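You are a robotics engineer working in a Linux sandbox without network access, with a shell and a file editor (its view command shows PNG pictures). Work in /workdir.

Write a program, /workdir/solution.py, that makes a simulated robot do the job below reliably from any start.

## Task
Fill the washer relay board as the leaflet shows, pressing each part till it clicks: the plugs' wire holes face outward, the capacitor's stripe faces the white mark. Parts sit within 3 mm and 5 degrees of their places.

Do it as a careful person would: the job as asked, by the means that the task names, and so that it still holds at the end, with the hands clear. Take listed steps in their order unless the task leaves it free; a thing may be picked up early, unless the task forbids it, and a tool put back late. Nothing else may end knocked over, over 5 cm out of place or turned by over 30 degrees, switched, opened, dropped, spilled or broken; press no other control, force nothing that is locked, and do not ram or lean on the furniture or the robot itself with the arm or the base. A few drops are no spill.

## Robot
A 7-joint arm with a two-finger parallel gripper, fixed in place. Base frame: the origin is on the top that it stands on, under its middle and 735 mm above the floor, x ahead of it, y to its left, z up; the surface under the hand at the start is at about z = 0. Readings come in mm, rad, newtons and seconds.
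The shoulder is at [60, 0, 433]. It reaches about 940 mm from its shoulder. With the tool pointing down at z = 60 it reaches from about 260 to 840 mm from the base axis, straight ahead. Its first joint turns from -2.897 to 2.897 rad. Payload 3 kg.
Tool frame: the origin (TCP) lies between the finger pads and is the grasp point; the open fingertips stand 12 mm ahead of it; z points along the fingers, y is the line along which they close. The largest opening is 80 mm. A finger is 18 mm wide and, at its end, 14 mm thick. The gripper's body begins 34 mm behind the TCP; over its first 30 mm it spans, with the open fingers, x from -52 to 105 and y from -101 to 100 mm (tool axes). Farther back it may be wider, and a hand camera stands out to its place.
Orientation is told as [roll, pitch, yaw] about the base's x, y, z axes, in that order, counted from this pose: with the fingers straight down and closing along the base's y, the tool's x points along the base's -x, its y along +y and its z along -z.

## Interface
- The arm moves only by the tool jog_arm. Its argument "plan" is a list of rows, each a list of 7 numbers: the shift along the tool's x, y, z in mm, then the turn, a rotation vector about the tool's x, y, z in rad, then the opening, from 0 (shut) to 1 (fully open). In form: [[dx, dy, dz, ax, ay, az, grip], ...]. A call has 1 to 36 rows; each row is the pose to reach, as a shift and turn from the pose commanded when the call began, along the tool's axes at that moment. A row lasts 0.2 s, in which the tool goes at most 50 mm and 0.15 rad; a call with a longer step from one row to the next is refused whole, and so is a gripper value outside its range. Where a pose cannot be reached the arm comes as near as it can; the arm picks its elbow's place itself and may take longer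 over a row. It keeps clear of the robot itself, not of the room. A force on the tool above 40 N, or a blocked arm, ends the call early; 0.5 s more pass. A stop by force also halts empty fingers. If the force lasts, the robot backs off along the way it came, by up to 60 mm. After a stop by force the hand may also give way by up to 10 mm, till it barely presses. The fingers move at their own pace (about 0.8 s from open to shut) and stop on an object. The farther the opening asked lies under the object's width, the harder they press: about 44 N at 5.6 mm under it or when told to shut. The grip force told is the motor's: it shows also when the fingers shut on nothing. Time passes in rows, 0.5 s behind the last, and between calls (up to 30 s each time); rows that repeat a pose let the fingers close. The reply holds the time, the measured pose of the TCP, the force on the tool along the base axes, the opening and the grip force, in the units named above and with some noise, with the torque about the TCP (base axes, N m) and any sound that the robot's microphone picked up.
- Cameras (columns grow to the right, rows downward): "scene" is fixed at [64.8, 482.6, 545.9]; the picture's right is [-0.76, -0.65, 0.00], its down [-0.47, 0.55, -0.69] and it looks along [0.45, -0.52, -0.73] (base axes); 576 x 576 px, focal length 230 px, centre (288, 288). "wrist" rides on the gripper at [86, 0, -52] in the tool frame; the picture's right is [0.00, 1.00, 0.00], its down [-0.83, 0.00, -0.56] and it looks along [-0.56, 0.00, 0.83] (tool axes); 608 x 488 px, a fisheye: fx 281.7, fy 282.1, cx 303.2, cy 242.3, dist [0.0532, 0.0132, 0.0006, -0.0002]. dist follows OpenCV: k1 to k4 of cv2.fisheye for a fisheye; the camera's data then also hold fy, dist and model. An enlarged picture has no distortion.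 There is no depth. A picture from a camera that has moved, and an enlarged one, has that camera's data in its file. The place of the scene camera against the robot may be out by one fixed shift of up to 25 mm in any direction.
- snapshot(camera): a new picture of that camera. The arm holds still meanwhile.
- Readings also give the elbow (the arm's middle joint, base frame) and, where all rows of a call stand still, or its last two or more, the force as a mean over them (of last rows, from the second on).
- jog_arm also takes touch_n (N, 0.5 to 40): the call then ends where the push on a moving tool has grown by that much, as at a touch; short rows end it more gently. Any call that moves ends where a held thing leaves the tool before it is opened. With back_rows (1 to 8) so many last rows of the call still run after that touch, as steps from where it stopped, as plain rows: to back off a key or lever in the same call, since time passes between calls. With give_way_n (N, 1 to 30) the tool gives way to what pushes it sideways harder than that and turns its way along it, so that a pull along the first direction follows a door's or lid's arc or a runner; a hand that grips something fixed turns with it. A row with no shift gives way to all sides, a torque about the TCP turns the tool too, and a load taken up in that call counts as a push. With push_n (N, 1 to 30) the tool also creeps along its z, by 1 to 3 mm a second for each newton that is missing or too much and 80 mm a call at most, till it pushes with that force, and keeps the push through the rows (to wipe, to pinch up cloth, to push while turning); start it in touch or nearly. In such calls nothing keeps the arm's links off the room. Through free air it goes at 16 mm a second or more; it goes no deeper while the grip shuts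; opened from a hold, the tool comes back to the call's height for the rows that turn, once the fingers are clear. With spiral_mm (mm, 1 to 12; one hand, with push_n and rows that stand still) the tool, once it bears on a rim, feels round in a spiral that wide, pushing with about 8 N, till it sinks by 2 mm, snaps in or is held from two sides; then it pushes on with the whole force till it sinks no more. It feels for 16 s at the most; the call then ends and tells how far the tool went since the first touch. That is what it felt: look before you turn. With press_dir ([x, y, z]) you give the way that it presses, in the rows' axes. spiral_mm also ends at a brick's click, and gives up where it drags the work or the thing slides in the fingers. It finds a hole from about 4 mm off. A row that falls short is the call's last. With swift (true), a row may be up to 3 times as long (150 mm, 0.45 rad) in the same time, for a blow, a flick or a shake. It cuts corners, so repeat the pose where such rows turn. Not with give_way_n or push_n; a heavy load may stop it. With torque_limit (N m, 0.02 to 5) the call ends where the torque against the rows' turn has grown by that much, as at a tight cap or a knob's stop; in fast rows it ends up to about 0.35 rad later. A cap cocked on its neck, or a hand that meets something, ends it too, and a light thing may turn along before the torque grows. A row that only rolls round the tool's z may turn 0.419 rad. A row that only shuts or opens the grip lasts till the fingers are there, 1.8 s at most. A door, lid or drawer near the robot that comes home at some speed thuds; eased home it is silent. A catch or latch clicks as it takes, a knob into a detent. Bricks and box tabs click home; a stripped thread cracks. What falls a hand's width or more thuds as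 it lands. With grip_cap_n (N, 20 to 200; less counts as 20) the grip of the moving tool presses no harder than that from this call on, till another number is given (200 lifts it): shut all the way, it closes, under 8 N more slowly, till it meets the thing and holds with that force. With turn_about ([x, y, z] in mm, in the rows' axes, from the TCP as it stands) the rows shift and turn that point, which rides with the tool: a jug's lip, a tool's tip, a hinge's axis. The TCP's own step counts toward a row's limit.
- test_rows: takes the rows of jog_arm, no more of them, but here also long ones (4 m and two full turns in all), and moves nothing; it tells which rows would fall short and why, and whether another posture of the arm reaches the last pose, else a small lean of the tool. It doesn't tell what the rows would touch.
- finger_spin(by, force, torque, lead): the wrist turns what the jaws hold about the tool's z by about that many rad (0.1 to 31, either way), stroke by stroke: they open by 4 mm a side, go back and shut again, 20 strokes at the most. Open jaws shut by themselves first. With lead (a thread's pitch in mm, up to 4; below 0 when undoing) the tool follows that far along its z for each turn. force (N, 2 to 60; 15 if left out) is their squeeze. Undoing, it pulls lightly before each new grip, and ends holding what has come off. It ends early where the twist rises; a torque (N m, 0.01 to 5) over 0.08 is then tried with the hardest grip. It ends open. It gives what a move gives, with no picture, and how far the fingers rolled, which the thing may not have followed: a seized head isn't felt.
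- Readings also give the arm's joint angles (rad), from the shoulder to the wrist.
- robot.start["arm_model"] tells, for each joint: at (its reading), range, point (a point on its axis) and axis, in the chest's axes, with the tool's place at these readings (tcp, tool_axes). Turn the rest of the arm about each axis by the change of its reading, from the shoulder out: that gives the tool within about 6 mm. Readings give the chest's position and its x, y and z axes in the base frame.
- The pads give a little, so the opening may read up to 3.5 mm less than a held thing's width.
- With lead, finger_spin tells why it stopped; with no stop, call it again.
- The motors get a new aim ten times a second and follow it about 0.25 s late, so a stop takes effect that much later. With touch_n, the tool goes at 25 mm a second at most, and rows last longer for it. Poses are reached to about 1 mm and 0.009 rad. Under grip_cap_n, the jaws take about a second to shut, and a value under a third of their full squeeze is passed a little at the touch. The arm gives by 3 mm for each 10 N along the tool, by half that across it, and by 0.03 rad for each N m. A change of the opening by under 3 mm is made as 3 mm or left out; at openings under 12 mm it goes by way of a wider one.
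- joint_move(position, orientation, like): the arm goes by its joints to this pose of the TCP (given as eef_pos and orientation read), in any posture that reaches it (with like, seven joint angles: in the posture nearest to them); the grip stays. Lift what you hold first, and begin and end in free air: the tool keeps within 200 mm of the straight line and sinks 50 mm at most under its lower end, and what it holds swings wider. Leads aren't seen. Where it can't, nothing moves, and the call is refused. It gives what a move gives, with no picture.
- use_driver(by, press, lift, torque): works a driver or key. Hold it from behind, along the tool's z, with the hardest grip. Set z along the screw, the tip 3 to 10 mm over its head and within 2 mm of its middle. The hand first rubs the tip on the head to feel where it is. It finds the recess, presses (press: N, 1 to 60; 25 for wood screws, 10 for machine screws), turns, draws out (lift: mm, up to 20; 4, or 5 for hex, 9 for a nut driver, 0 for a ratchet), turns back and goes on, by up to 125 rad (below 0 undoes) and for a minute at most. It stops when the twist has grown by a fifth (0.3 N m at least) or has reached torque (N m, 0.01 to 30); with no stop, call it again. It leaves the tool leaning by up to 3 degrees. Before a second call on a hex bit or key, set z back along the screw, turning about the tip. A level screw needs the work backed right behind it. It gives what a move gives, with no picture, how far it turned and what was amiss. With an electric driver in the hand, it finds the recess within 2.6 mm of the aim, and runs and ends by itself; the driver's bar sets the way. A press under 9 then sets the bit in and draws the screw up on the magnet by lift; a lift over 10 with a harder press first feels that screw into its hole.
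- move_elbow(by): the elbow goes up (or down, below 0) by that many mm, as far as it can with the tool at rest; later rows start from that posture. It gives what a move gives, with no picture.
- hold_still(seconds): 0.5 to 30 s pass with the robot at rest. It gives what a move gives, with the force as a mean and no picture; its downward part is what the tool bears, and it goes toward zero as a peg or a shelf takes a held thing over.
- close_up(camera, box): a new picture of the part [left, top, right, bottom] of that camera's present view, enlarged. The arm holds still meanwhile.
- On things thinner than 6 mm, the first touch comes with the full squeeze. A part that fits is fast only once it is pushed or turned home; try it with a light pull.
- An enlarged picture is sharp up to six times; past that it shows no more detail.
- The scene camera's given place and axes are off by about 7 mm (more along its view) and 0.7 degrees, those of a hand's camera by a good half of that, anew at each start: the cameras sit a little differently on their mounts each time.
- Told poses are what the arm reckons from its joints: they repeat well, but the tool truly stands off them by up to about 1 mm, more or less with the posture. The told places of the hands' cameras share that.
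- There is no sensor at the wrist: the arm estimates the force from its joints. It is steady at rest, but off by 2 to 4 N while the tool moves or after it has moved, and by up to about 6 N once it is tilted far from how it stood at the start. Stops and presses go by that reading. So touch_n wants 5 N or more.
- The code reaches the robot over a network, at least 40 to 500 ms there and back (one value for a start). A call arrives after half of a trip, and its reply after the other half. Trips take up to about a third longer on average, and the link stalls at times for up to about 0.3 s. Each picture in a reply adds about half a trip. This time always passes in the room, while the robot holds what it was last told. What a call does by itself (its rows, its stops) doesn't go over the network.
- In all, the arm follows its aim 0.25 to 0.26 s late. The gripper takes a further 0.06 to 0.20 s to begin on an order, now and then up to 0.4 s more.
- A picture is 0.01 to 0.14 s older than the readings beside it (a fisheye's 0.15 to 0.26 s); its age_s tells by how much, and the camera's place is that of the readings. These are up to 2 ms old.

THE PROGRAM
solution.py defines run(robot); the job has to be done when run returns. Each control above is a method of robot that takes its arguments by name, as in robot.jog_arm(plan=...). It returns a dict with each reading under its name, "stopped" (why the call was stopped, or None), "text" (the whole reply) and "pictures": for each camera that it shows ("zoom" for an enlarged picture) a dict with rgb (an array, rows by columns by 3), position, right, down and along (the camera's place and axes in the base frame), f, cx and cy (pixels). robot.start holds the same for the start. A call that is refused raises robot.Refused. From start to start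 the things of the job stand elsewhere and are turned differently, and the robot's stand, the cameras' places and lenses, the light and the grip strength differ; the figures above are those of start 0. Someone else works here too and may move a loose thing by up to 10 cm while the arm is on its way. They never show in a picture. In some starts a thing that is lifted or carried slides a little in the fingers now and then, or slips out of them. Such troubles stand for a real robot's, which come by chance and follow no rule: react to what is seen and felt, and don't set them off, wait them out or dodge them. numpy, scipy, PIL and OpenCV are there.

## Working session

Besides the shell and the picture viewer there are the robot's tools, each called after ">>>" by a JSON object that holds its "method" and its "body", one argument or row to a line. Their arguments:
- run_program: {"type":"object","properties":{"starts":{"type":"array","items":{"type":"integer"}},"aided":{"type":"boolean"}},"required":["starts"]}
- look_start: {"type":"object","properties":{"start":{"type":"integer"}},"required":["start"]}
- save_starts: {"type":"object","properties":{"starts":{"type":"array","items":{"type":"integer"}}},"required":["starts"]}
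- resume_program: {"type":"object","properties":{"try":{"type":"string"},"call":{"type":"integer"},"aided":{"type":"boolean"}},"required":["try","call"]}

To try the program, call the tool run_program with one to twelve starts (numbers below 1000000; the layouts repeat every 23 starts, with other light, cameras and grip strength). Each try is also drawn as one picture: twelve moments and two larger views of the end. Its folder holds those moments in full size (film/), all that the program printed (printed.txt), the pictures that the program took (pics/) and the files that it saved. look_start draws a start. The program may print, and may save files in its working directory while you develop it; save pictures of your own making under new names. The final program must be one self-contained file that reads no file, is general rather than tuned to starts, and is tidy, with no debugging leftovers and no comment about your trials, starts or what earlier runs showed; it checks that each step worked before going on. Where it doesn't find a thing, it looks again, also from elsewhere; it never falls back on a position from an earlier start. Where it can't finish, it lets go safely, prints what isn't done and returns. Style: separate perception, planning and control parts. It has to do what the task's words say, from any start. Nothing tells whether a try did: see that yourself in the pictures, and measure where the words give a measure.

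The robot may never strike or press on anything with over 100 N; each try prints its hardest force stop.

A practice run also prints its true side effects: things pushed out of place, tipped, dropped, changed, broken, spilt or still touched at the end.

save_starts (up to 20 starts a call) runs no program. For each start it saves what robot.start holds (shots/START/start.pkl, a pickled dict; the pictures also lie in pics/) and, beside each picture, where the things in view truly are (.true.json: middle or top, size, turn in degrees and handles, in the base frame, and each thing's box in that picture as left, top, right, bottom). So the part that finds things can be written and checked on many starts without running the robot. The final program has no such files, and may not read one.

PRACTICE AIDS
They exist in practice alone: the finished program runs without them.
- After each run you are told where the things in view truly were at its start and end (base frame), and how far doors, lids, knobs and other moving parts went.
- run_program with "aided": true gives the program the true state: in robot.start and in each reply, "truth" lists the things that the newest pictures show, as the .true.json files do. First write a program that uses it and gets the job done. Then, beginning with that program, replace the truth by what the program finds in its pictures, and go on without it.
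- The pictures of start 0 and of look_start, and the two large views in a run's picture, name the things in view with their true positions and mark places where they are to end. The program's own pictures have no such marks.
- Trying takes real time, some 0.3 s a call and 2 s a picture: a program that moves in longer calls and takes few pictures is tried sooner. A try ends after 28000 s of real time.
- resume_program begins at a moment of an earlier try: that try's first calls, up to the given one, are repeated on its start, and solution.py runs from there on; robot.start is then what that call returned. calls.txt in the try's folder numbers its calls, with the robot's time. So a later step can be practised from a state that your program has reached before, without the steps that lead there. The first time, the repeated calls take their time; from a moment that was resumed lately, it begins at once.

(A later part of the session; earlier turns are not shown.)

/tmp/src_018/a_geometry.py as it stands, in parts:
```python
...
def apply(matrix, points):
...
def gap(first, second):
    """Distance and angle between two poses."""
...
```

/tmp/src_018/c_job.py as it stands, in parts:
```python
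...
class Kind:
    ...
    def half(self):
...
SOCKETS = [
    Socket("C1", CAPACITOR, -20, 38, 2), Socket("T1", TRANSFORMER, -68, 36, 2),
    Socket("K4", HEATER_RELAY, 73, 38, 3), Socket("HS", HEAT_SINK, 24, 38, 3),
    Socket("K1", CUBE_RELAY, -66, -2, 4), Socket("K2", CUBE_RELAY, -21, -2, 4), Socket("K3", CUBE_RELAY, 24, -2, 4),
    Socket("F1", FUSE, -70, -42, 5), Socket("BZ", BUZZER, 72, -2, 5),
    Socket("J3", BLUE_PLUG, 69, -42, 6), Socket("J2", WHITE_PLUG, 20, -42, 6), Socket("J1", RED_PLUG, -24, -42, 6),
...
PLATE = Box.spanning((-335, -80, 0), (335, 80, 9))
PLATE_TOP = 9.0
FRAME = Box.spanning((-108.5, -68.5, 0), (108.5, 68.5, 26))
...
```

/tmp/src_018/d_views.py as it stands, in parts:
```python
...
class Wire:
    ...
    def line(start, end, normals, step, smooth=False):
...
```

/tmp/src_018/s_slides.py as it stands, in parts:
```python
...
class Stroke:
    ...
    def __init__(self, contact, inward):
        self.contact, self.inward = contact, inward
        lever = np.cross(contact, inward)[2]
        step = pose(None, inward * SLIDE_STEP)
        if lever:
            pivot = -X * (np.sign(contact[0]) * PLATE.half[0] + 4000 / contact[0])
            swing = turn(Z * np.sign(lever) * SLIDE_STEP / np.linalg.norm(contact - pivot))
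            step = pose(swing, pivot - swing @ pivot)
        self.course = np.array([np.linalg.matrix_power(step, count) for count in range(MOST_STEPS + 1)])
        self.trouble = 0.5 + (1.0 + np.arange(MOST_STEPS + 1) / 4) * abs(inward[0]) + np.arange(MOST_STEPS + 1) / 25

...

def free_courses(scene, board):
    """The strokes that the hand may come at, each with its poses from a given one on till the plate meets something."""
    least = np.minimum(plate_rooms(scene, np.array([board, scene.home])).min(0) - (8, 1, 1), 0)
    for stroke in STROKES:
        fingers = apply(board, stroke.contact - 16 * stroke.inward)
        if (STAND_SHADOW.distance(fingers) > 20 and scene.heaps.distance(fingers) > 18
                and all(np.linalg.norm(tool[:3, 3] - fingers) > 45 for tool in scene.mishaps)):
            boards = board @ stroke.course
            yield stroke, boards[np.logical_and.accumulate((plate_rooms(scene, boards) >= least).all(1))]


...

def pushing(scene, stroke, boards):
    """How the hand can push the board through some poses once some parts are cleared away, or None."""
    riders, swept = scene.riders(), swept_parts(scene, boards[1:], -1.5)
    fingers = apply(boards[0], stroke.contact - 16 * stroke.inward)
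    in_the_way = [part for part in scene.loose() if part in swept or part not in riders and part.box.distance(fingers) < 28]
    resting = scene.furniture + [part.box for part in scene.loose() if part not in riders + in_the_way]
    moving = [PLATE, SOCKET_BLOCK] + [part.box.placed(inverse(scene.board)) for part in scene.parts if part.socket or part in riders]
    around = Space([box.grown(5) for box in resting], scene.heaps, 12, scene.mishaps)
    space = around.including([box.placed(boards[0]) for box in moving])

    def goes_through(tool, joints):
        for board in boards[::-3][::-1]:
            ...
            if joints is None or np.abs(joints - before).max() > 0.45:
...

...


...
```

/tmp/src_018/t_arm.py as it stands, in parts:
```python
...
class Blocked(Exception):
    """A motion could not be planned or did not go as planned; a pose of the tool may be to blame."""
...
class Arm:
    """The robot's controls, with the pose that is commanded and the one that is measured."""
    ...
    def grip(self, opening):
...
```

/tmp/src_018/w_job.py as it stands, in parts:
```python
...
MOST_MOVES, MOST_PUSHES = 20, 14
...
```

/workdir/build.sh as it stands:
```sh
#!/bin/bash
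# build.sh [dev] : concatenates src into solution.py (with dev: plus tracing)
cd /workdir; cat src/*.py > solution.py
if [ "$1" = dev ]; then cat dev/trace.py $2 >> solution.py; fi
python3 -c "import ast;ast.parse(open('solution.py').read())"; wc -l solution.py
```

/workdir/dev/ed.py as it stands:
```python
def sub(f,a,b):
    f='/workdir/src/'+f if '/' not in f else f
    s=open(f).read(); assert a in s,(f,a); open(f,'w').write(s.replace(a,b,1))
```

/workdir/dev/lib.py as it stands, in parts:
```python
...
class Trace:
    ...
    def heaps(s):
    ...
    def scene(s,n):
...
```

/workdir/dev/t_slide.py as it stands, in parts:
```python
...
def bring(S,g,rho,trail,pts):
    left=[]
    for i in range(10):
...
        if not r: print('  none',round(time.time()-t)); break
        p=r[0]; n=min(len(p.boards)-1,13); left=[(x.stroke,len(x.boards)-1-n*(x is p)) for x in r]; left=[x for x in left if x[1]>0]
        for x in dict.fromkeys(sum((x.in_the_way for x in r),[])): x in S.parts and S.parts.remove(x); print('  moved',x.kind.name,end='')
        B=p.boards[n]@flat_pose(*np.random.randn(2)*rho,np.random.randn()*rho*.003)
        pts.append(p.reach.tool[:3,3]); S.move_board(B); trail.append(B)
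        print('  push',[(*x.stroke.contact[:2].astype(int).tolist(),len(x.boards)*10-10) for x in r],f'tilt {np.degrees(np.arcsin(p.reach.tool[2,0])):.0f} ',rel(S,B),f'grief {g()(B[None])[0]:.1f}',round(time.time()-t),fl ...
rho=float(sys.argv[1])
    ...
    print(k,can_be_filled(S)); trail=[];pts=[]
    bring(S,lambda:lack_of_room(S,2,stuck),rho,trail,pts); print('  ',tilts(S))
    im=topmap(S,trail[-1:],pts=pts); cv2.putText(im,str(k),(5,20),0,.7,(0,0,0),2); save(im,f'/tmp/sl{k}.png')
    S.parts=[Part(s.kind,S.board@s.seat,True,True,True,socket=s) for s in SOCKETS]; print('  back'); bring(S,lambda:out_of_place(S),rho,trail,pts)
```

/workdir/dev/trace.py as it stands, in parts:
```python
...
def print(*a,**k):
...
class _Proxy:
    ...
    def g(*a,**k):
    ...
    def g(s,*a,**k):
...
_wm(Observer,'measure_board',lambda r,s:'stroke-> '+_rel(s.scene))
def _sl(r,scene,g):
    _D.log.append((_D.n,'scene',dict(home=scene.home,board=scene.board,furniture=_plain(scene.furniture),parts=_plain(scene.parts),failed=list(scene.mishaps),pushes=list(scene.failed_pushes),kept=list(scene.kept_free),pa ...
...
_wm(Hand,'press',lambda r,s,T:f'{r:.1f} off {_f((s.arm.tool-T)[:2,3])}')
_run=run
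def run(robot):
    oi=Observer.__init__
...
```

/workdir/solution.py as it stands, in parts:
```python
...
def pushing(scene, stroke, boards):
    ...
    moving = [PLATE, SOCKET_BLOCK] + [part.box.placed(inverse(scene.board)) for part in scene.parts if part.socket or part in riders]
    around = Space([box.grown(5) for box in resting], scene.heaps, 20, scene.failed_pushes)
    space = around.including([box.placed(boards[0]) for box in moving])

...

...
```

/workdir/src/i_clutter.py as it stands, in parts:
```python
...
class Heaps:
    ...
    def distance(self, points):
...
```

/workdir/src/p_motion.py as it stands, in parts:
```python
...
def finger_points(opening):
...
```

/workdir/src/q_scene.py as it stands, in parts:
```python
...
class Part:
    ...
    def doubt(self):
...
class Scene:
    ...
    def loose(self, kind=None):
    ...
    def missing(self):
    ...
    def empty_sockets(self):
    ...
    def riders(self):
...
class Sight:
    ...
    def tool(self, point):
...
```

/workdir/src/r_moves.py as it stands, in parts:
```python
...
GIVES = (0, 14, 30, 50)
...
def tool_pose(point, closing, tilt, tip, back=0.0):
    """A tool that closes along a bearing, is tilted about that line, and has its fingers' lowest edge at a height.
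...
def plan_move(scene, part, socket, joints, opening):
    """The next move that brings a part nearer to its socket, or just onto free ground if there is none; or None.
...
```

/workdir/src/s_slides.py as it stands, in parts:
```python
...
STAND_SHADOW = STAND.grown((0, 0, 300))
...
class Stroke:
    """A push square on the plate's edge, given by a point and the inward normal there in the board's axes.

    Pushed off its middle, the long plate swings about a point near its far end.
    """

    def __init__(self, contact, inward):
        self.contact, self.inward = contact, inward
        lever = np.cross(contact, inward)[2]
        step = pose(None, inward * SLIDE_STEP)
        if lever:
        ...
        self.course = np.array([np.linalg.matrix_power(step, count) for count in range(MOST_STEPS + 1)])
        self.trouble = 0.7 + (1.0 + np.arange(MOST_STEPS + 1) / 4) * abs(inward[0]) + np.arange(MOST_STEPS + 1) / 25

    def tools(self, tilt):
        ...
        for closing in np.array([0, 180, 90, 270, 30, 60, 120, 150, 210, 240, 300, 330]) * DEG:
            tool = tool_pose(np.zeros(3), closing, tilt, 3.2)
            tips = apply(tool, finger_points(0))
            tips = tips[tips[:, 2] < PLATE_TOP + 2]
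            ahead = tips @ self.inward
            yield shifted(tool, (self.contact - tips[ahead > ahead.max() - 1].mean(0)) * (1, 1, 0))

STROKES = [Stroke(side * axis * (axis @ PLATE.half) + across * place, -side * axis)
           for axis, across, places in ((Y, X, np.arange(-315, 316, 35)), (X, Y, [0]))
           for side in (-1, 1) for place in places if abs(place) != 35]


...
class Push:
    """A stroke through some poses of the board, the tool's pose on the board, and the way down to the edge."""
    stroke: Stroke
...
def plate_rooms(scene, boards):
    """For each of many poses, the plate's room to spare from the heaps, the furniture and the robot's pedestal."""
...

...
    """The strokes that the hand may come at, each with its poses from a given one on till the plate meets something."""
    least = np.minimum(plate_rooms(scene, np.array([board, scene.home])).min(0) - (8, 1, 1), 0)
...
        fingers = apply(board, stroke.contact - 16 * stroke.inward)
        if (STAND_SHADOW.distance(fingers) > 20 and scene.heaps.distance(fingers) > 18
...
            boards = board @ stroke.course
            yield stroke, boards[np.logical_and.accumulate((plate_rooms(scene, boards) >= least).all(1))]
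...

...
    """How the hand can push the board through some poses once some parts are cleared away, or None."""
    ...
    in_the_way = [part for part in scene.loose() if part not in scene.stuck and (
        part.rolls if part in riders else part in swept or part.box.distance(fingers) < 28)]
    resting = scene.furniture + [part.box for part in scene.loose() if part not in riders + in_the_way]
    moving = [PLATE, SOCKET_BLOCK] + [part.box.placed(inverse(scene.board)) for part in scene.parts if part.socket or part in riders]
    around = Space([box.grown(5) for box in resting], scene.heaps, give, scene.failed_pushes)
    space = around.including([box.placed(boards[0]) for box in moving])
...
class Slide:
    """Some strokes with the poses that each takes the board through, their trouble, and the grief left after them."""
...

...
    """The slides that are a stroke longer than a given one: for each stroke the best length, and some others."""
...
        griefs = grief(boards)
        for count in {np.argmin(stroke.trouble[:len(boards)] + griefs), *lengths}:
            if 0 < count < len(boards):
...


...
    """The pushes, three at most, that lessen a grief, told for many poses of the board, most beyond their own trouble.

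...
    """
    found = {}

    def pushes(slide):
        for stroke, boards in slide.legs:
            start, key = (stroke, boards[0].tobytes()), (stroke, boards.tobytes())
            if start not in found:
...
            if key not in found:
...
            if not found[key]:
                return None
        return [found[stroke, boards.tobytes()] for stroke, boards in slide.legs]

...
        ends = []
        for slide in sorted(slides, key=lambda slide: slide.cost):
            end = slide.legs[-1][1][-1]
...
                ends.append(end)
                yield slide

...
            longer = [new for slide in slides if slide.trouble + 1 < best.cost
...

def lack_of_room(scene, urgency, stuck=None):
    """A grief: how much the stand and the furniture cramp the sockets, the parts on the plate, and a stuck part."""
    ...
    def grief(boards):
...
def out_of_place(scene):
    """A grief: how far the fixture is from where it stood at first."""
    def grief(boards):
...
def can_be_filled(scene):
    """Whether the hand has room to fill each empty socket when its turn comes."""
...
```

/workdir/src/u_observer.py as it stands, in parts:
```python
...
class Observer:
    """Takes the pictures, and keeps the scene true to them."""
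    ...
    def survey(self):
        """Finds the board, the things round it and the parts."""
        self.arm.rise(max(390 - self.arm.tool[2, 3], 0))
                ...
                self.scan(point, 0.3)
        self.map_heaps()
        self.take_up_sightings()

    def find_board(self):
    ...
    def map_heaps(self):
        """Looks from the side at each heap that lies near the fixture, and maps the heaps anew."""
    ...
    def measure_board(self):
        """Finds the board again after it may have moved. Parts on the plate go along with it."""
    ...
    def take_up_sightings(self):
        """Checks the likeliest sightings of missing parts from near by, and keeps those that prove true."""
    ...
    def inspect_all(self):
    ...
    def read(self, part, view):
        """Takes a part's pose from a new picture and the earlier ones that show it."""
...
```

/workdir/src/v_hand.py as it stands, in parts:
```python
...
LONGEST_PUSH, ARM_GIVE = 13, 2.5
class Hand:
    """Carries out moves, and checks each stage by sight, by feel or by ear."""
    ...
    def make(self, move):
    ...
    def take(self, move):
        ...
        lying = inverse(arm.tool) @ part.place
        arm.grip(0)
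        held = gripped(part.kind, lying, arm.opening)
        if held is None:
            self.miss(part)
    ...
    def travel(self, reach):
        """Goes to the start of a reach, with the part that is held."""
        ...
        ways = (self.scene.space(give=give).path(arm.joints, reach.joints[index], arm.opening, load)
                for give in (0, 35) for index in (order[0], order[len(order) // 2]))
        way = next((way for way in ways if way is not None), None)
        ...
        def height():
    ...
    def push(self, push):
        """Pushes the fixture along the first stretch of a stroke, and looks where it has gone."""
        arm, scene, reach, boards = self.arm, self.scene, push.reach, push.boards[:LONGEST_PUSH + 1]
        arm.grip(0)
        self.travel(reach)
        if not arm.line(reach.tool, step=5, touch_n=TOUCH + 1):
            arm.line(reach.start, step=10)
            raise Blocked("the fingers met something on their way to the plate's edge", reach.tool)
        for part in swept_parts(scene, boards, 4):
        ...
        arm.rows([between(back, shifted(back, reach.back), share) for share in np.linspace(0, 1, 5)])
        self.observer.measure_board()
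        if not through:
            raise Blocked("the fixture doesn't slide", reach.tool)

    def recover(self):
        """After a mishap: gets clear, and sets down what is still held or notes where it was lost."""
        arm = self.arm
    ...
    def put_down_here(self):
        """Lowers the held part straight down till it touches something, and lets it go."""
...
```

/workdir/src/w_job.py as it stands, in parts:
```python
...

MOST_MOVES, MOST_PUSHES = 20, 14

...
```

```bash
cd /workdir; export OMP_NUM_THREADS=1 OPENBLAS_NUM_THREADS=1; python3 - <<'E'
exec(open('dev/ed.py').read())
sub('s_slides.py','''def free_courses(scene, board):
    """The strokes that the hand may come at, each with its poses from a given one on till the plate meets something."""
    least = np.minimum(plate_rooms(scene, np.array([board, scene.home])).min(0) - (8, 1, 1), 0)
    for stroke in STROKES:
        fingers = apply(board, stroke.contact - 16 * stroke.inward)
        if (STAND_SHADOW.distance(fingers) > 20 and scene.heaps.distance(fingers) > 18
                and all(np.linalg.norm(tool[:3, 3] - fingers) > 30 for tool in scene.failed_pushes)):
''','''def free_courses(scene, board, strokes):
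    """The strokes that the hand may come at, each with its poses from a given one on till the plate meets something."""
    least = np.minimum(plate_rooms(scene, np.array([board, scene.home])).min(0) - (8, 1, 1), 0)
    for stroke in strokes:
        fingers = apply(board, stroke.contact - 16 * stroke.inward)
        if (STAND_SHADOW.distance(fingers) > 20 and scene.heaps.distance(fingers) > 18
                and sum(np.linalg.norm(tool[:3, 3] - fingers) < 30 for tool in scene.failed_pushes) < 2):
''')
sub('s_slides.py','def pushing(scene, stroke, boards):','def pushing(scene, stroke, boards, give):')
sub('s_slides.py','scene.heaps, 20, scene.failed_pushes','scene.heaps, give, scene.failed_pushes')
s=open('src/s_slides.py').read()
a=s.index('def longer_slides'); b=s.index('def lack_of_room')
s=s[:a]+'''def longer_slides(scene, grief, slide, strokes, lengths):
    """The slides that are a stroke longer than a given one: for each stroke the best length, and some others."""
    for stroke, boards in free_courses(scene, slide.legs[-1][1][-1] if slide.legs else scene.board, strokes):
        griefs = grief(boards)
        for count in {np.argmin(stroke.trouble[:len(boards)] + griefs), *lengths}:
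            if 0 < count < len(boards):
                yield Slide([*slide.legs, (stroke, boards[:count + 1])], slide.trouble + stroke.trouble[count], griefs[count])


def plan_slide(scene, grief, give, earlier=()):
    """The pushes, three at most, that lessen a grief, told for many poses of the board, most beyond their own trouble.

    What is left of an earlier plan, as strokes and their lengths, is kept to unless another plan is clearly better.
    """
    found = {}

    def pushes(slide):
        for stroke, boards in slide.legs:
            start, key = (stroke, boards[0].tobytes()), (stroke, boards.tobytes())
            if start not in found:
                found[start] = pushing(scene, stroke, boards[:2], give)
            if key not in found:
                found[key] = found[start] and pushing(scene, stroke, boards, give)
            if not found[key]:
                return None
        return [found[stroke, boards.tobytes()] for stroke, boards in slide.legs]

    def feasible(slides, limit, apart):
        ends = []
        for slide in sorted(slides, key=lambda slide: slide.cost):
            end = slide.legs[-1][1][-1]
            if slide.trouble < limit and all(gap(end, other) @ np.array([1, 250]) > apart for other in ends) and pushes(slide):
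                ends.append(end)
                yield slide

    def search(stages, best, handicap, apart):
        slides = [Slide([], handicap, np.inf)]
        for strokes, lengths, width in stages:
            longer = [new for slide in slides if slide.trouble + 1 < best.cost
                      for new in longer_slides(scene, grief, slide, strokes, lengths)]
            slides = list(itertools.islice(feasible(longer, best.cost, apart), width))
            best = min([best, *slides], key=lambda slide: slide.cost)
        return best

    staying = Slide([], 0.0, grief(scene.board[None])[0])
    kept = search([([stroke], range(count - 2, count + 3), 9) for stroke, count in earlier], staying, 0, 0)
    fresh = [(STROKES, (2, 4, 7, 11, 16, 23), 90), (STROKES, (3, 7), 30), (STROKES, (), 1)]
    return pushes(search(fresh, kept, 1.0 * bool(kept.legs), 14))


'''+s[b:]
s=s.replace("self.trouble = 0.5 + (1.0","self.trouble = 0.7 + (1.0")
open('src/s_slides.py','w').write(s)
sub('dev/t_slide.py','''
    for i in range(10):
        t=time.time(); r=plan_slide(S,g)''','''    left=[]
    for i in range(10):
        t=time.time(); r=plan_slide(S,g(),20,left)''')
sub('dev/t_slide.py',"n=min(len(p.boards)-1,13)\n","n=min(len(p.boards)-1,13); left=[(x.stroke,len(x.boards)-1-n*(x is p)) for x in r]; left=[x for x in left if x[1]>0]\n")
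sub('dev/t_slide.py',"{g(B[None])[0]:.1f}","{g()(B[None])[0]:.1f}")
sub('dev/t_slide.py',"bring(S,lack_of_room(S,2,stuck)","bring(S,lambda:lack_of_room(S,2,stuck)")
sub('dev/t_slide.py',"bring(S,out_of_place(S)","bring(S,lambda:out_of_place(S)")
sub('dev/t_slide.py',"; print('  moved',x.kind.name)","; print('  moved',x.kind.name,end='')")
E
(timeout 570 python3 dev/t_slide.py 2 0 1 20 22 > /tmp/s2.txt 2>&1 &) ; timeout 570 python3 dev/t_slide.py 2 3 21 6 > /tmp/s1.txt 2>&1; sleep 20; cat /tmp/s2.txt /tmp/s1.txt
```

```text
0 False
  moved white plug  moved cube relay  moved capacitor  moved buzzer  moved cube relay  push [(335, 0, 40), (-280, -80, 30), (-245, -80, 70)] tilt 0  (-39,-2,-0) grief 18.7 15
  push [(-280, -80, 30), (-245, -80, 70)] tilt 38  (-36,16,-3) grief 14.6 13
  push [(315, 80, 40), (-245, -80, 70), (-210, -80, 60)] tilt 0  (-38,-3,-6) grief 16.8 14
  push [(-245, -80, 80), (-210, -80, 50)] tilt 38  (-27,41,-14) grief 6.5 2
  push [(-210, -80, 50)] tilt -26  (-18,72,-19) grief 0.0 0
  none 0
   0 0 0 0 0 0 0 -12 0 0 0 0
  back
  push [(-175, 80, 120)] tilt 0  (-35,-10,-6) grief 4.1 16
  none 11
1 False
  moved white plug  moved capacitor  moved heat sink  moved buzzer  push [(335, 0, 20), (-245, -80, 70), (-210, -80, 100)] tilt 0  (-21,-2,-0) grief 22.7 21
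  push [(-245, -80, 50), (-210, -80, 120)] tilt 38  (-15,28,-6) grief 16.3 4
  push [(-210, -80, 120)] tilt 38  (-2,99,-18) grief 0.0 1
  none 0
   0 0 0 0 0 0 0 -12 0 0 0 0
  back
  push [(315, -80, 40), (-70, 80, 140)] tilt 0  (3,117,-14) grief 14.6 18
  push [(-70, 80, 140)] tilt 0  (-8,11,2) grief 0.9 1
  none 0
20 True
  moved capacitor  push [(280, -80, 60)] tilt 0  (-3,30,6) grief 1.5 6
  push [(-315, -80, 10)] tilt 0  (-3,36,5) grief 0.3 7
  none 0
   0 0 0 0 0 0 0 0 0 0 0 0
  back
  push [(70, 80, 40)] tilt 0  (-0,4,-1) grief 0.0 4
  none 0
22 True
  moved capacitor  push [(-70, -80, 80)] tilt -26  (7,63,-10) grief 1.4 3
  push [(-280, -80, 10)] tilt 0  (6,67,-11) grief 0.5 5
  none 0
   0 0 0 0 0 0 0 0 0 0 0 0
  back
  push [(-105, 80, 80)] tilt 0  (0,6,-1) grief 0.0 5
  none 0
3 False
  moved capacitor  moved white plug  moved cube relay  moved buzzer  push [(315, 80, 20), (-315, -80, 30), (70, -80, 60)] tilt 0  (-3,-8,-1) grief 19.2 21
  push [(-315, -80, 30), (70, -80, 60)] tilt 38  (-3,6,-4) grief 14.5 21
  moved heater relay  moved transformer  push [(335, 0, 40), (-245, -80, 70), (-175, -80, 50)] tilt 0  (-42,6,-5) grief 15.9 22
  push [(-245, -80, 70), (-175, -80, 50)] tilt 38  (-34,46,-11) grief 7.3 1
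  push [(-280, -80, 60)] tilt 14  (-22,79,-17) grief 0.0 5
  none 0
   0 0 0 0 0 0 0 -12 0 0 0 0
  back
  push [(-335, 0, 40), (-210, 80, 120)] tilt 0  (17,68,-17) grief 9.7 17
  push [(-210, 80, 120)] tilt 0  (5,-2,-5) grief 0.9 3
  none 0
21 False
  moved capacitor  push [(-245, -80, 60), (315, 80, 70), (-210, -80, 110)] tilt 38  (6,36,-5) grief 16.3 9
  push [(315, 80, 90), (-210, -80, 130)] tilt 0  (1,-9,-13) grief 22.3 12
  push [(-175, -80, 120), (175, 80, 70), (-105, -80, 80)] tilt 38  (27,66,-26) grief 5.6 11
  push [(175, 80, 70), (-105, -80, 80)] tilt 0  (3,25,-33) grief 15.1 4
  push [(-105, -80, 80)] tilt 38  (42,75,-43) grief 0.2 0
  none 0
   0 0 0 0 0 0 0 0 0 0 0 -12
  back
  push [(-210, 80, 110), (315, -80, 70), (-210, 80, 120)] tilt 0  (3,21,-31) grief 10.7 10
  push [(315, -80, 80), (-210, 80, 120)] tilt -14  (25,60,-24) grief 10.9 12
  push [(-280, 80, 140), (315, -80, 70), (-140, 80, 30)] tilt 0  (5,-5,-12) grief 3.6 13
  push [(-280, 80, 30), (315, -80, 70), (-140, 80, 20)] tilt 0  (-2,-21,-10) grief 3.5 5
  push [(315, -80, 70), (-140, 80, 20)] tilt 0  (3,18,-4) grief 1.7 2
  push [(-140, 80, 20)] tilt 0  (-1,5,-2) grief 0.0 1
  none 0
6 False
  moved capacitor  moved buzzer  push [(-315, -80, 40), (-245, -80, 120)] tilt 38  (-1,23,-4) grief 14.5 13
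  push [(-245, -80, 120)] tilt -26  (9,93,-15) grief 0.0 0
  none 0
   0 0 0 0 0 0 0 -12 0 0 0 0
  back
  push [(-70, 80, 110)] tilt 0  (-4,2,-1) grief 0.0 4
  none 0
```

```bash
cd /workdir; export OMP_NUM_THREADS=1 OPENBLAS_NUM_THREADS=1; python3 - <<'E'
exec(open('dev/ed.py').read())
sub('s_slides.py','''    """A push square on the plate's edge, given by a point and the inward normal there in the board's axes.

    Pushed off its middle, the long plate swings about a point near its far end.
    """

    def __init__(self, contact, inward):
        self.contact, self.inward = contact, inward
        lever = np.cross(contact, inward)[2]
''','''    """A push square on a side of the plate or the frame, given by a point at its foot, its inward normal and its height.

    Pushed sideways off its middle, the long plate swings about a point near its far end.
    """

    def __init__(self, contact, inward, top):
        self.contact, self.inward, self.top = contact, inward, top
        lever = contact[0] * inward[1]
''')
sub('s_slides.py','''            tool = tool_pose(np.zeros(3), closing, tilt, 3.2)
            tips = apply(tool, finger_points(0))
            tips = tips[tips[:, 2] < PLATE_TOP + 2]
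''','''            tool = tool_pose(np.zeros(3), closing, tilt, self.contact[2] + 3.2)
            tips = apply(tool, finger_points(0))
            tips = tips[tips[:, 2] < self.top + 2]
''')
sub('s_slides.py','''STROKES = [Stroke(side * axis * (axis @ PLATE.half) + across * place, -side * axis)
           for axis, across, places in ((Y, X, np.arange(-315, 316, 35)), (X, Y, [0]))
           for side in (-1, 1) for place in places if abs(place) != 35]
''','''STROKES = [Stroke(side * axis * (axis @ box.half) + across * place + Z * foot, -side * axis, 2 * box.half[2])
           for box, foot, axis, across, places in ((PLATE, 0, Y, X, np.arange(-315, 316, 35)), (PLATE, 0, X, Y, [0]),
                                                   (FRAME, PLATE_TOP, X, Y, [0, 45]))
           for side in (-1, 1) for place in places if abs(place) != 35]
''')
sub('s_slides.py','''        part.rolls if part in riders else part in swept or part.box.distance(fingers) < 28)]''','''        part.rolls if part in riders else part in swept or part.box.distance(fingers) < 28)]''')
sub('s_slides.py',"way down to the edge","way down to it")
sub('v_hand.py',"for give in (0, 35) for index","for give in GIVES for index")
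sub('v_hand.py','''        """Pushes the fixture along the first stretch of a stroke, and looks where it has gone."""
        arm, scene, reach, boards = self.arm, self.scene, push.reach, push.boards[:LONGEST_PUSH + 1]
''','''        """Pushes the fixture along the first stretch of a stroke, and looks where it has gone."""
        arm, scene, reach, boards = self.arm, self.scene, push.reach, push.boards[:LONGEST_PUSH + 1]
''')
sub('v_hand.py',"on their way to the plate's edge","on their way to the fixture")
s=open('src/w_job.py').read()
a=s.index('MOST_MOVES, MOST'); 
s=s[:a]+'''MOST_MOVES, MOST_PUSHES = 20, 16
# A picture that shows nothing of what is expected can also make a calculation fail.
TROUBLES = (Blocked, ArithmeticError, LookupError, ValueError, cv2.error)


class Fitter:
    """Fills the sockets in the leaflet's order, and leaves the bench as it was."""

    def __init__(self, arm):
        self.arm, self.observer = arm, Observer(arm)
        self.scene = self.hand = None
        self.unsettled, self.strokes_left = False, []

    def work(self):
        self.observer.survey()
        self.scene, self.hand = self.observer.scene, Hand(self.arm, self.observer)
        self.attempt(self.observer.take_up_sightings)
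        self.attempt(self.observer.search)
        for socket in SOCKETS:
            if not self.fill(socket):
                break
        self.slide(out_of_place)
        self.attempt(self.hand.withdraw)

    def attempt(self, action, *arguments):
        """Does something and gives its result, or gets clear and gives None if it goes wrong."""
        try:
            return action(*arguments)
        except TROUBLES as trouble:
            print(f"Trouble: {trouble}.")
            if getattr(trouble, "tool", None) is not None:
                self.scene.mishaps.append(trouble.tool)
            self.unsettled = True
            self.hand.recover()
            return None

    def fill(self, socket):
        """Fills a socket. The longer that takes, the more is done to make room for the hand."""
        for count in range(MOST_MOVES):
            if count % 7 == 6 or not can_be_filled(self.scene):
                self.slide(functools.partial(lack_of_room, urgency=2 + count / 3), give=min(20 + 8 * count, 44))
            self.attempt(self.advance, socket)
            if socket not in self.scene.empty_sockets():
                return True
        return False

    def catch_up(self):
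        """Makes sure of the board's place after a mishap, and of how the parts lie."""
        if self.unsettled:
            self.observer.measure_board()
            self.unsettled = False
        self.observer.inspect_all()

    def advance(self, socket):
        """Does the next thing that brings a socket nearer to being filled."""
        scene = self.scene
        self.catch_up()
        if socket.kind in scene.missing():
            self.observer.search()
        parts = sorted(scene.loose(socket.kind), key=lambda part: (not part.sure, not part.upright, -part.last_moved))
        if not parts:
            raise Blocked(f"no {socket.kind.name} is found")
        if not any(self.move(part, socket) for part in parts):
            self.free(parts[0])

    def move(self, part, socket=None):
        """Brings a part a move nearer to a socket, or else onto free ground. Tells whether there was a way."""
        move = plan_move(self.scene, part, socket, self.arm.joints, self.arm.opening)
        if move:
            part.last_moved = self.arm.reply["t"]
            self.hand.make(move)
        return bool(move)

    def free(self, part):
        """Makes room round a part that the hand can't get at."""
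        scene = self.scene
        if (part in scene.riders() and STAND_SHADOW.distance(part.middle) < 55
                and self.slide(functools.partial(lack_of_room, urgency=1, stuck=part))):
            return
        neighbours = [other for other in scene.loose() if other is not part and gap(other.place, part.place)[0] < 75]
        neighbours.sort(key=lambda other: gap(other.place, part.place)[0])
        if not any(self.move(other) for other in [*neighbours, part]):
            part.doubt()
            raise Blocked(f"there is no way to take the {part.kind.name}")

    def slide(self, grief_in, give=20):
        """Pushes the fixture as long as that lessens the grief in the scene. Tells whether anything was done."""
        steps = 0
        while steps < MOST_PUSHES and self.attempt(self.slide_further, grief_in, give) is not False:
            steps += 1
        self.scene.kept_free, self.scene.stuck, self.scene.failed_pushes, self.strokes_left = [], [], [], []
        return steps > 0

    def slide_further(self, grief_in, give):
        """Clears the fixture's way or, once it is clear, pushes it. Tells whether either was called for."""
        scene = self.scene
        self.catch_up()
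        pushes = plan_slide(scene, grief_in(scene), give, self.strokes_left)
        self.strokes_left = [(push.stroke, len(push.boards) - 1) for push in pushes]
        scene.kept_free = [board for push in pushes for board in push.boards[::2]]
        in_the_way = list(dict.fromkeys(part for push in pushes for part in push.in_the_way))
        scene.stuck += [part for part in in_the_way if not self.move(part)]
        if pushes and not in_the_way:
            stroke, length = self.strokes_left[0]
            self.hand.push(pushes[0])
            self.strokes_left[:1] = [(stroke, length - LONGEST_PUSH)] * (length > LONGEST_PUSH)
        return bool(pushes)


def run(robot):
    fitter = Fitter(Arm(robot))
    try:
        fitter.work()
    except TROUBLES as trouble:
        print(f"Stopped: {trouble}.")
        if fitter.hand and fitter.hand.part:
            fitter.hand.put_down_here()
    empty = fitter.scene.empty_sockets() if fitter.scene else SOCKETS
    print("Not done: " + ", ".join(socket.name for socket in empty) if empty else "The board is filled.")
'''
open('src/w_job.py','w').write(s)
sub('u_observer.py','''        self.map_heaps()
        self.take_up_sightings()
''','''        self.map_heaps()
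''')
sub('u_observer.py','"""Finds the board, the things round it and the parts."""','"""Finds the board and the things round it, and sights the parts."""')
sub('v_hand.py','''        arm.grip(0)
        self.travel(reach)
        if not arm.line(reach.tool''','''        scene.failed_pushes.append(reach.tool)
        arm.grip(0)
        self.travel(reach)
        if not arm.line(reach.tool''')
sub('v_hand.py','''        self.observer.measure_board()
        if not through:
            raise Blocked("the fixture doesn't slide", reach.tool)
''','''        if not through:
            raise Blocked("the fixture doesn't slide")
        scene.failed_pushes.pop()
        self.observer.measure_board()
''')
sub('v_hand.py','''on their way to the fixture", reach.tool)''','''on their way to the fixture")''')
sub('v_hand.py','''a stroke, and looks where it has gone."""''','''a stroke, and looks where it has gone.

        The push counts as failed till it is through.
        """''')
sub('dev/trace.py',"def _sl(r,scene,g):","def _sl(r,scene,g,*a):")
sub('dev/trace.py',"_run=run\n","""_at=Fitter.attempt
def _attempt(s,f,*a):
    def g(*a):
        try: return f(*a)
        except Blocked: raise
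        except Exception: print(__import__('traceback').format_exc()); raise
    return _at(s,g,*a)
Fitter.attempt=_attempt
_run=run
""")
E
(timeout 570 python3 dev/t_slide.py 2 0 1  > /tmp/s2.txt 2>&1 &) ; timeout 570 python3 dev/t_slide.py 2 3 6 > /tmp/s1.txt 2>&1; sleep 10; cat /tmp/s2.txt /tmp/s1.txt
```

```text
0 False
  moved white plug  moved cube relay  moved capacitor  moved buzzer  moved cube relay  push [(335, 0, 40), (-280, -80, 30), (-245, -80, 70)] tilt 0  (-41,-0,-0) grief 18.2 15
  push [(-280, -80, 30), (-245, -80, 70)] tilt 38  (-43,21,-3) grief 13.3 19
  push [(315, 80, 40), (-245, -80, 70), (-210, -80, 60)] tilt 0  (-51,-1,-6) grief 18.6 17
  push [(-245, -80, 60), (-210, -80, 80)] tilt 38  (-45,34,-12) grief 11.2 1
  push [(-210, -80, 80)] tilt -26  (-34,79,-20) grief 0.3 0
  none 0
   0 0 0 0 0 0 0 -12 0 0 0 0
  back
  push [(-245, 80, 160), (-108, 45, 50), (140, -80, 30)] tilt 0  (-50,6,-8) grief 5.9 17
3 False
  moved heater relay  moved capacitor  moved cube relay  moved buzzer  push [(-108, 45, 40), (0, -80, 70)] tilt 28  (43,0,-0) grief 15.0 18
  push [(0, -80, 70)] tilt -14  (40,71,0) grief 1.4 0
  none 3
   0 0 0 0 0 0 0 -22 0 0 0 0
  back
  push [(0, 80, 70), (335, 0, 40)] tilt 0  (41,3,0) grief 4.2 14
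  push [(108, 0, 40)] tilt 0  (0,2,-0) grief 0.0 13
  none 0
6 False
  moved capacitor  moved buzzer  push [(-315, -80, 40), (-245, -80, 120)] tilt 38  (-1,19,-2) grief 15.4 15
  push [(-245, -80, 130)] tilt 38  (11,91,-15) grief 0.1 1
  none 0
   0 0 0 0 0 0 0 -12 0 0 0 0
  back
  push [(-70, 80, 110)] tilt 0  (0,0,-1) grief 0.0 5
  none 0
```

```bash
cd /workdir; export OMP_NUM_THREADS=1 OPENBLAS_NUM_THREADS=1; tail -12 /tmp/s2.txt; pkill -f t_slide; ./build.sh dev; python3 -c "
exec(open('solution.py').read()); print(len(STROKES))"; python3 -m pyflakes solution.py 2>/dev/null | head
```

```text
0 False
  moved white plug  moved cube relay  moved capacitor  moved buzzer  moved cube relay  push [(335, 0, 40), (-280, -80, 30), (-245, -80, 70)] tilt 0  (-41,-0,-0) grief 18.2 15
  push [(-280, -80, 30), (-245, -80, 70)] tilt 38  (-43,21,-3) grief 13.3 19
  push [(315, 80, 40), (-245, -80, 70), (-210, -80, 60)] tilt 0  (-51,-1,-6) grief 18.6 17
  push [(-245, -80, 60), (-210, -80, 80)] tilt 38  (-45,34,-12) grief 11.2 1
  push [(-210, -80, 80)] tilt -26  (-34,79,-20) grief 0.3 0
  none 0
   0 0 0 0 0 0 0 -12 0 0 0 0
  back
  push [(-245, 80, 160), (-108, 45, 50), (140, -80, 30)] tilt 0  (-50,6,-8) grief 5.9 17
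  push [(-245, 80, 30), (-108, 45, 50), (140, -80, 30)] tilt 0  (-51,-15,-5) grief 5.9 17
3069 solution.py
```

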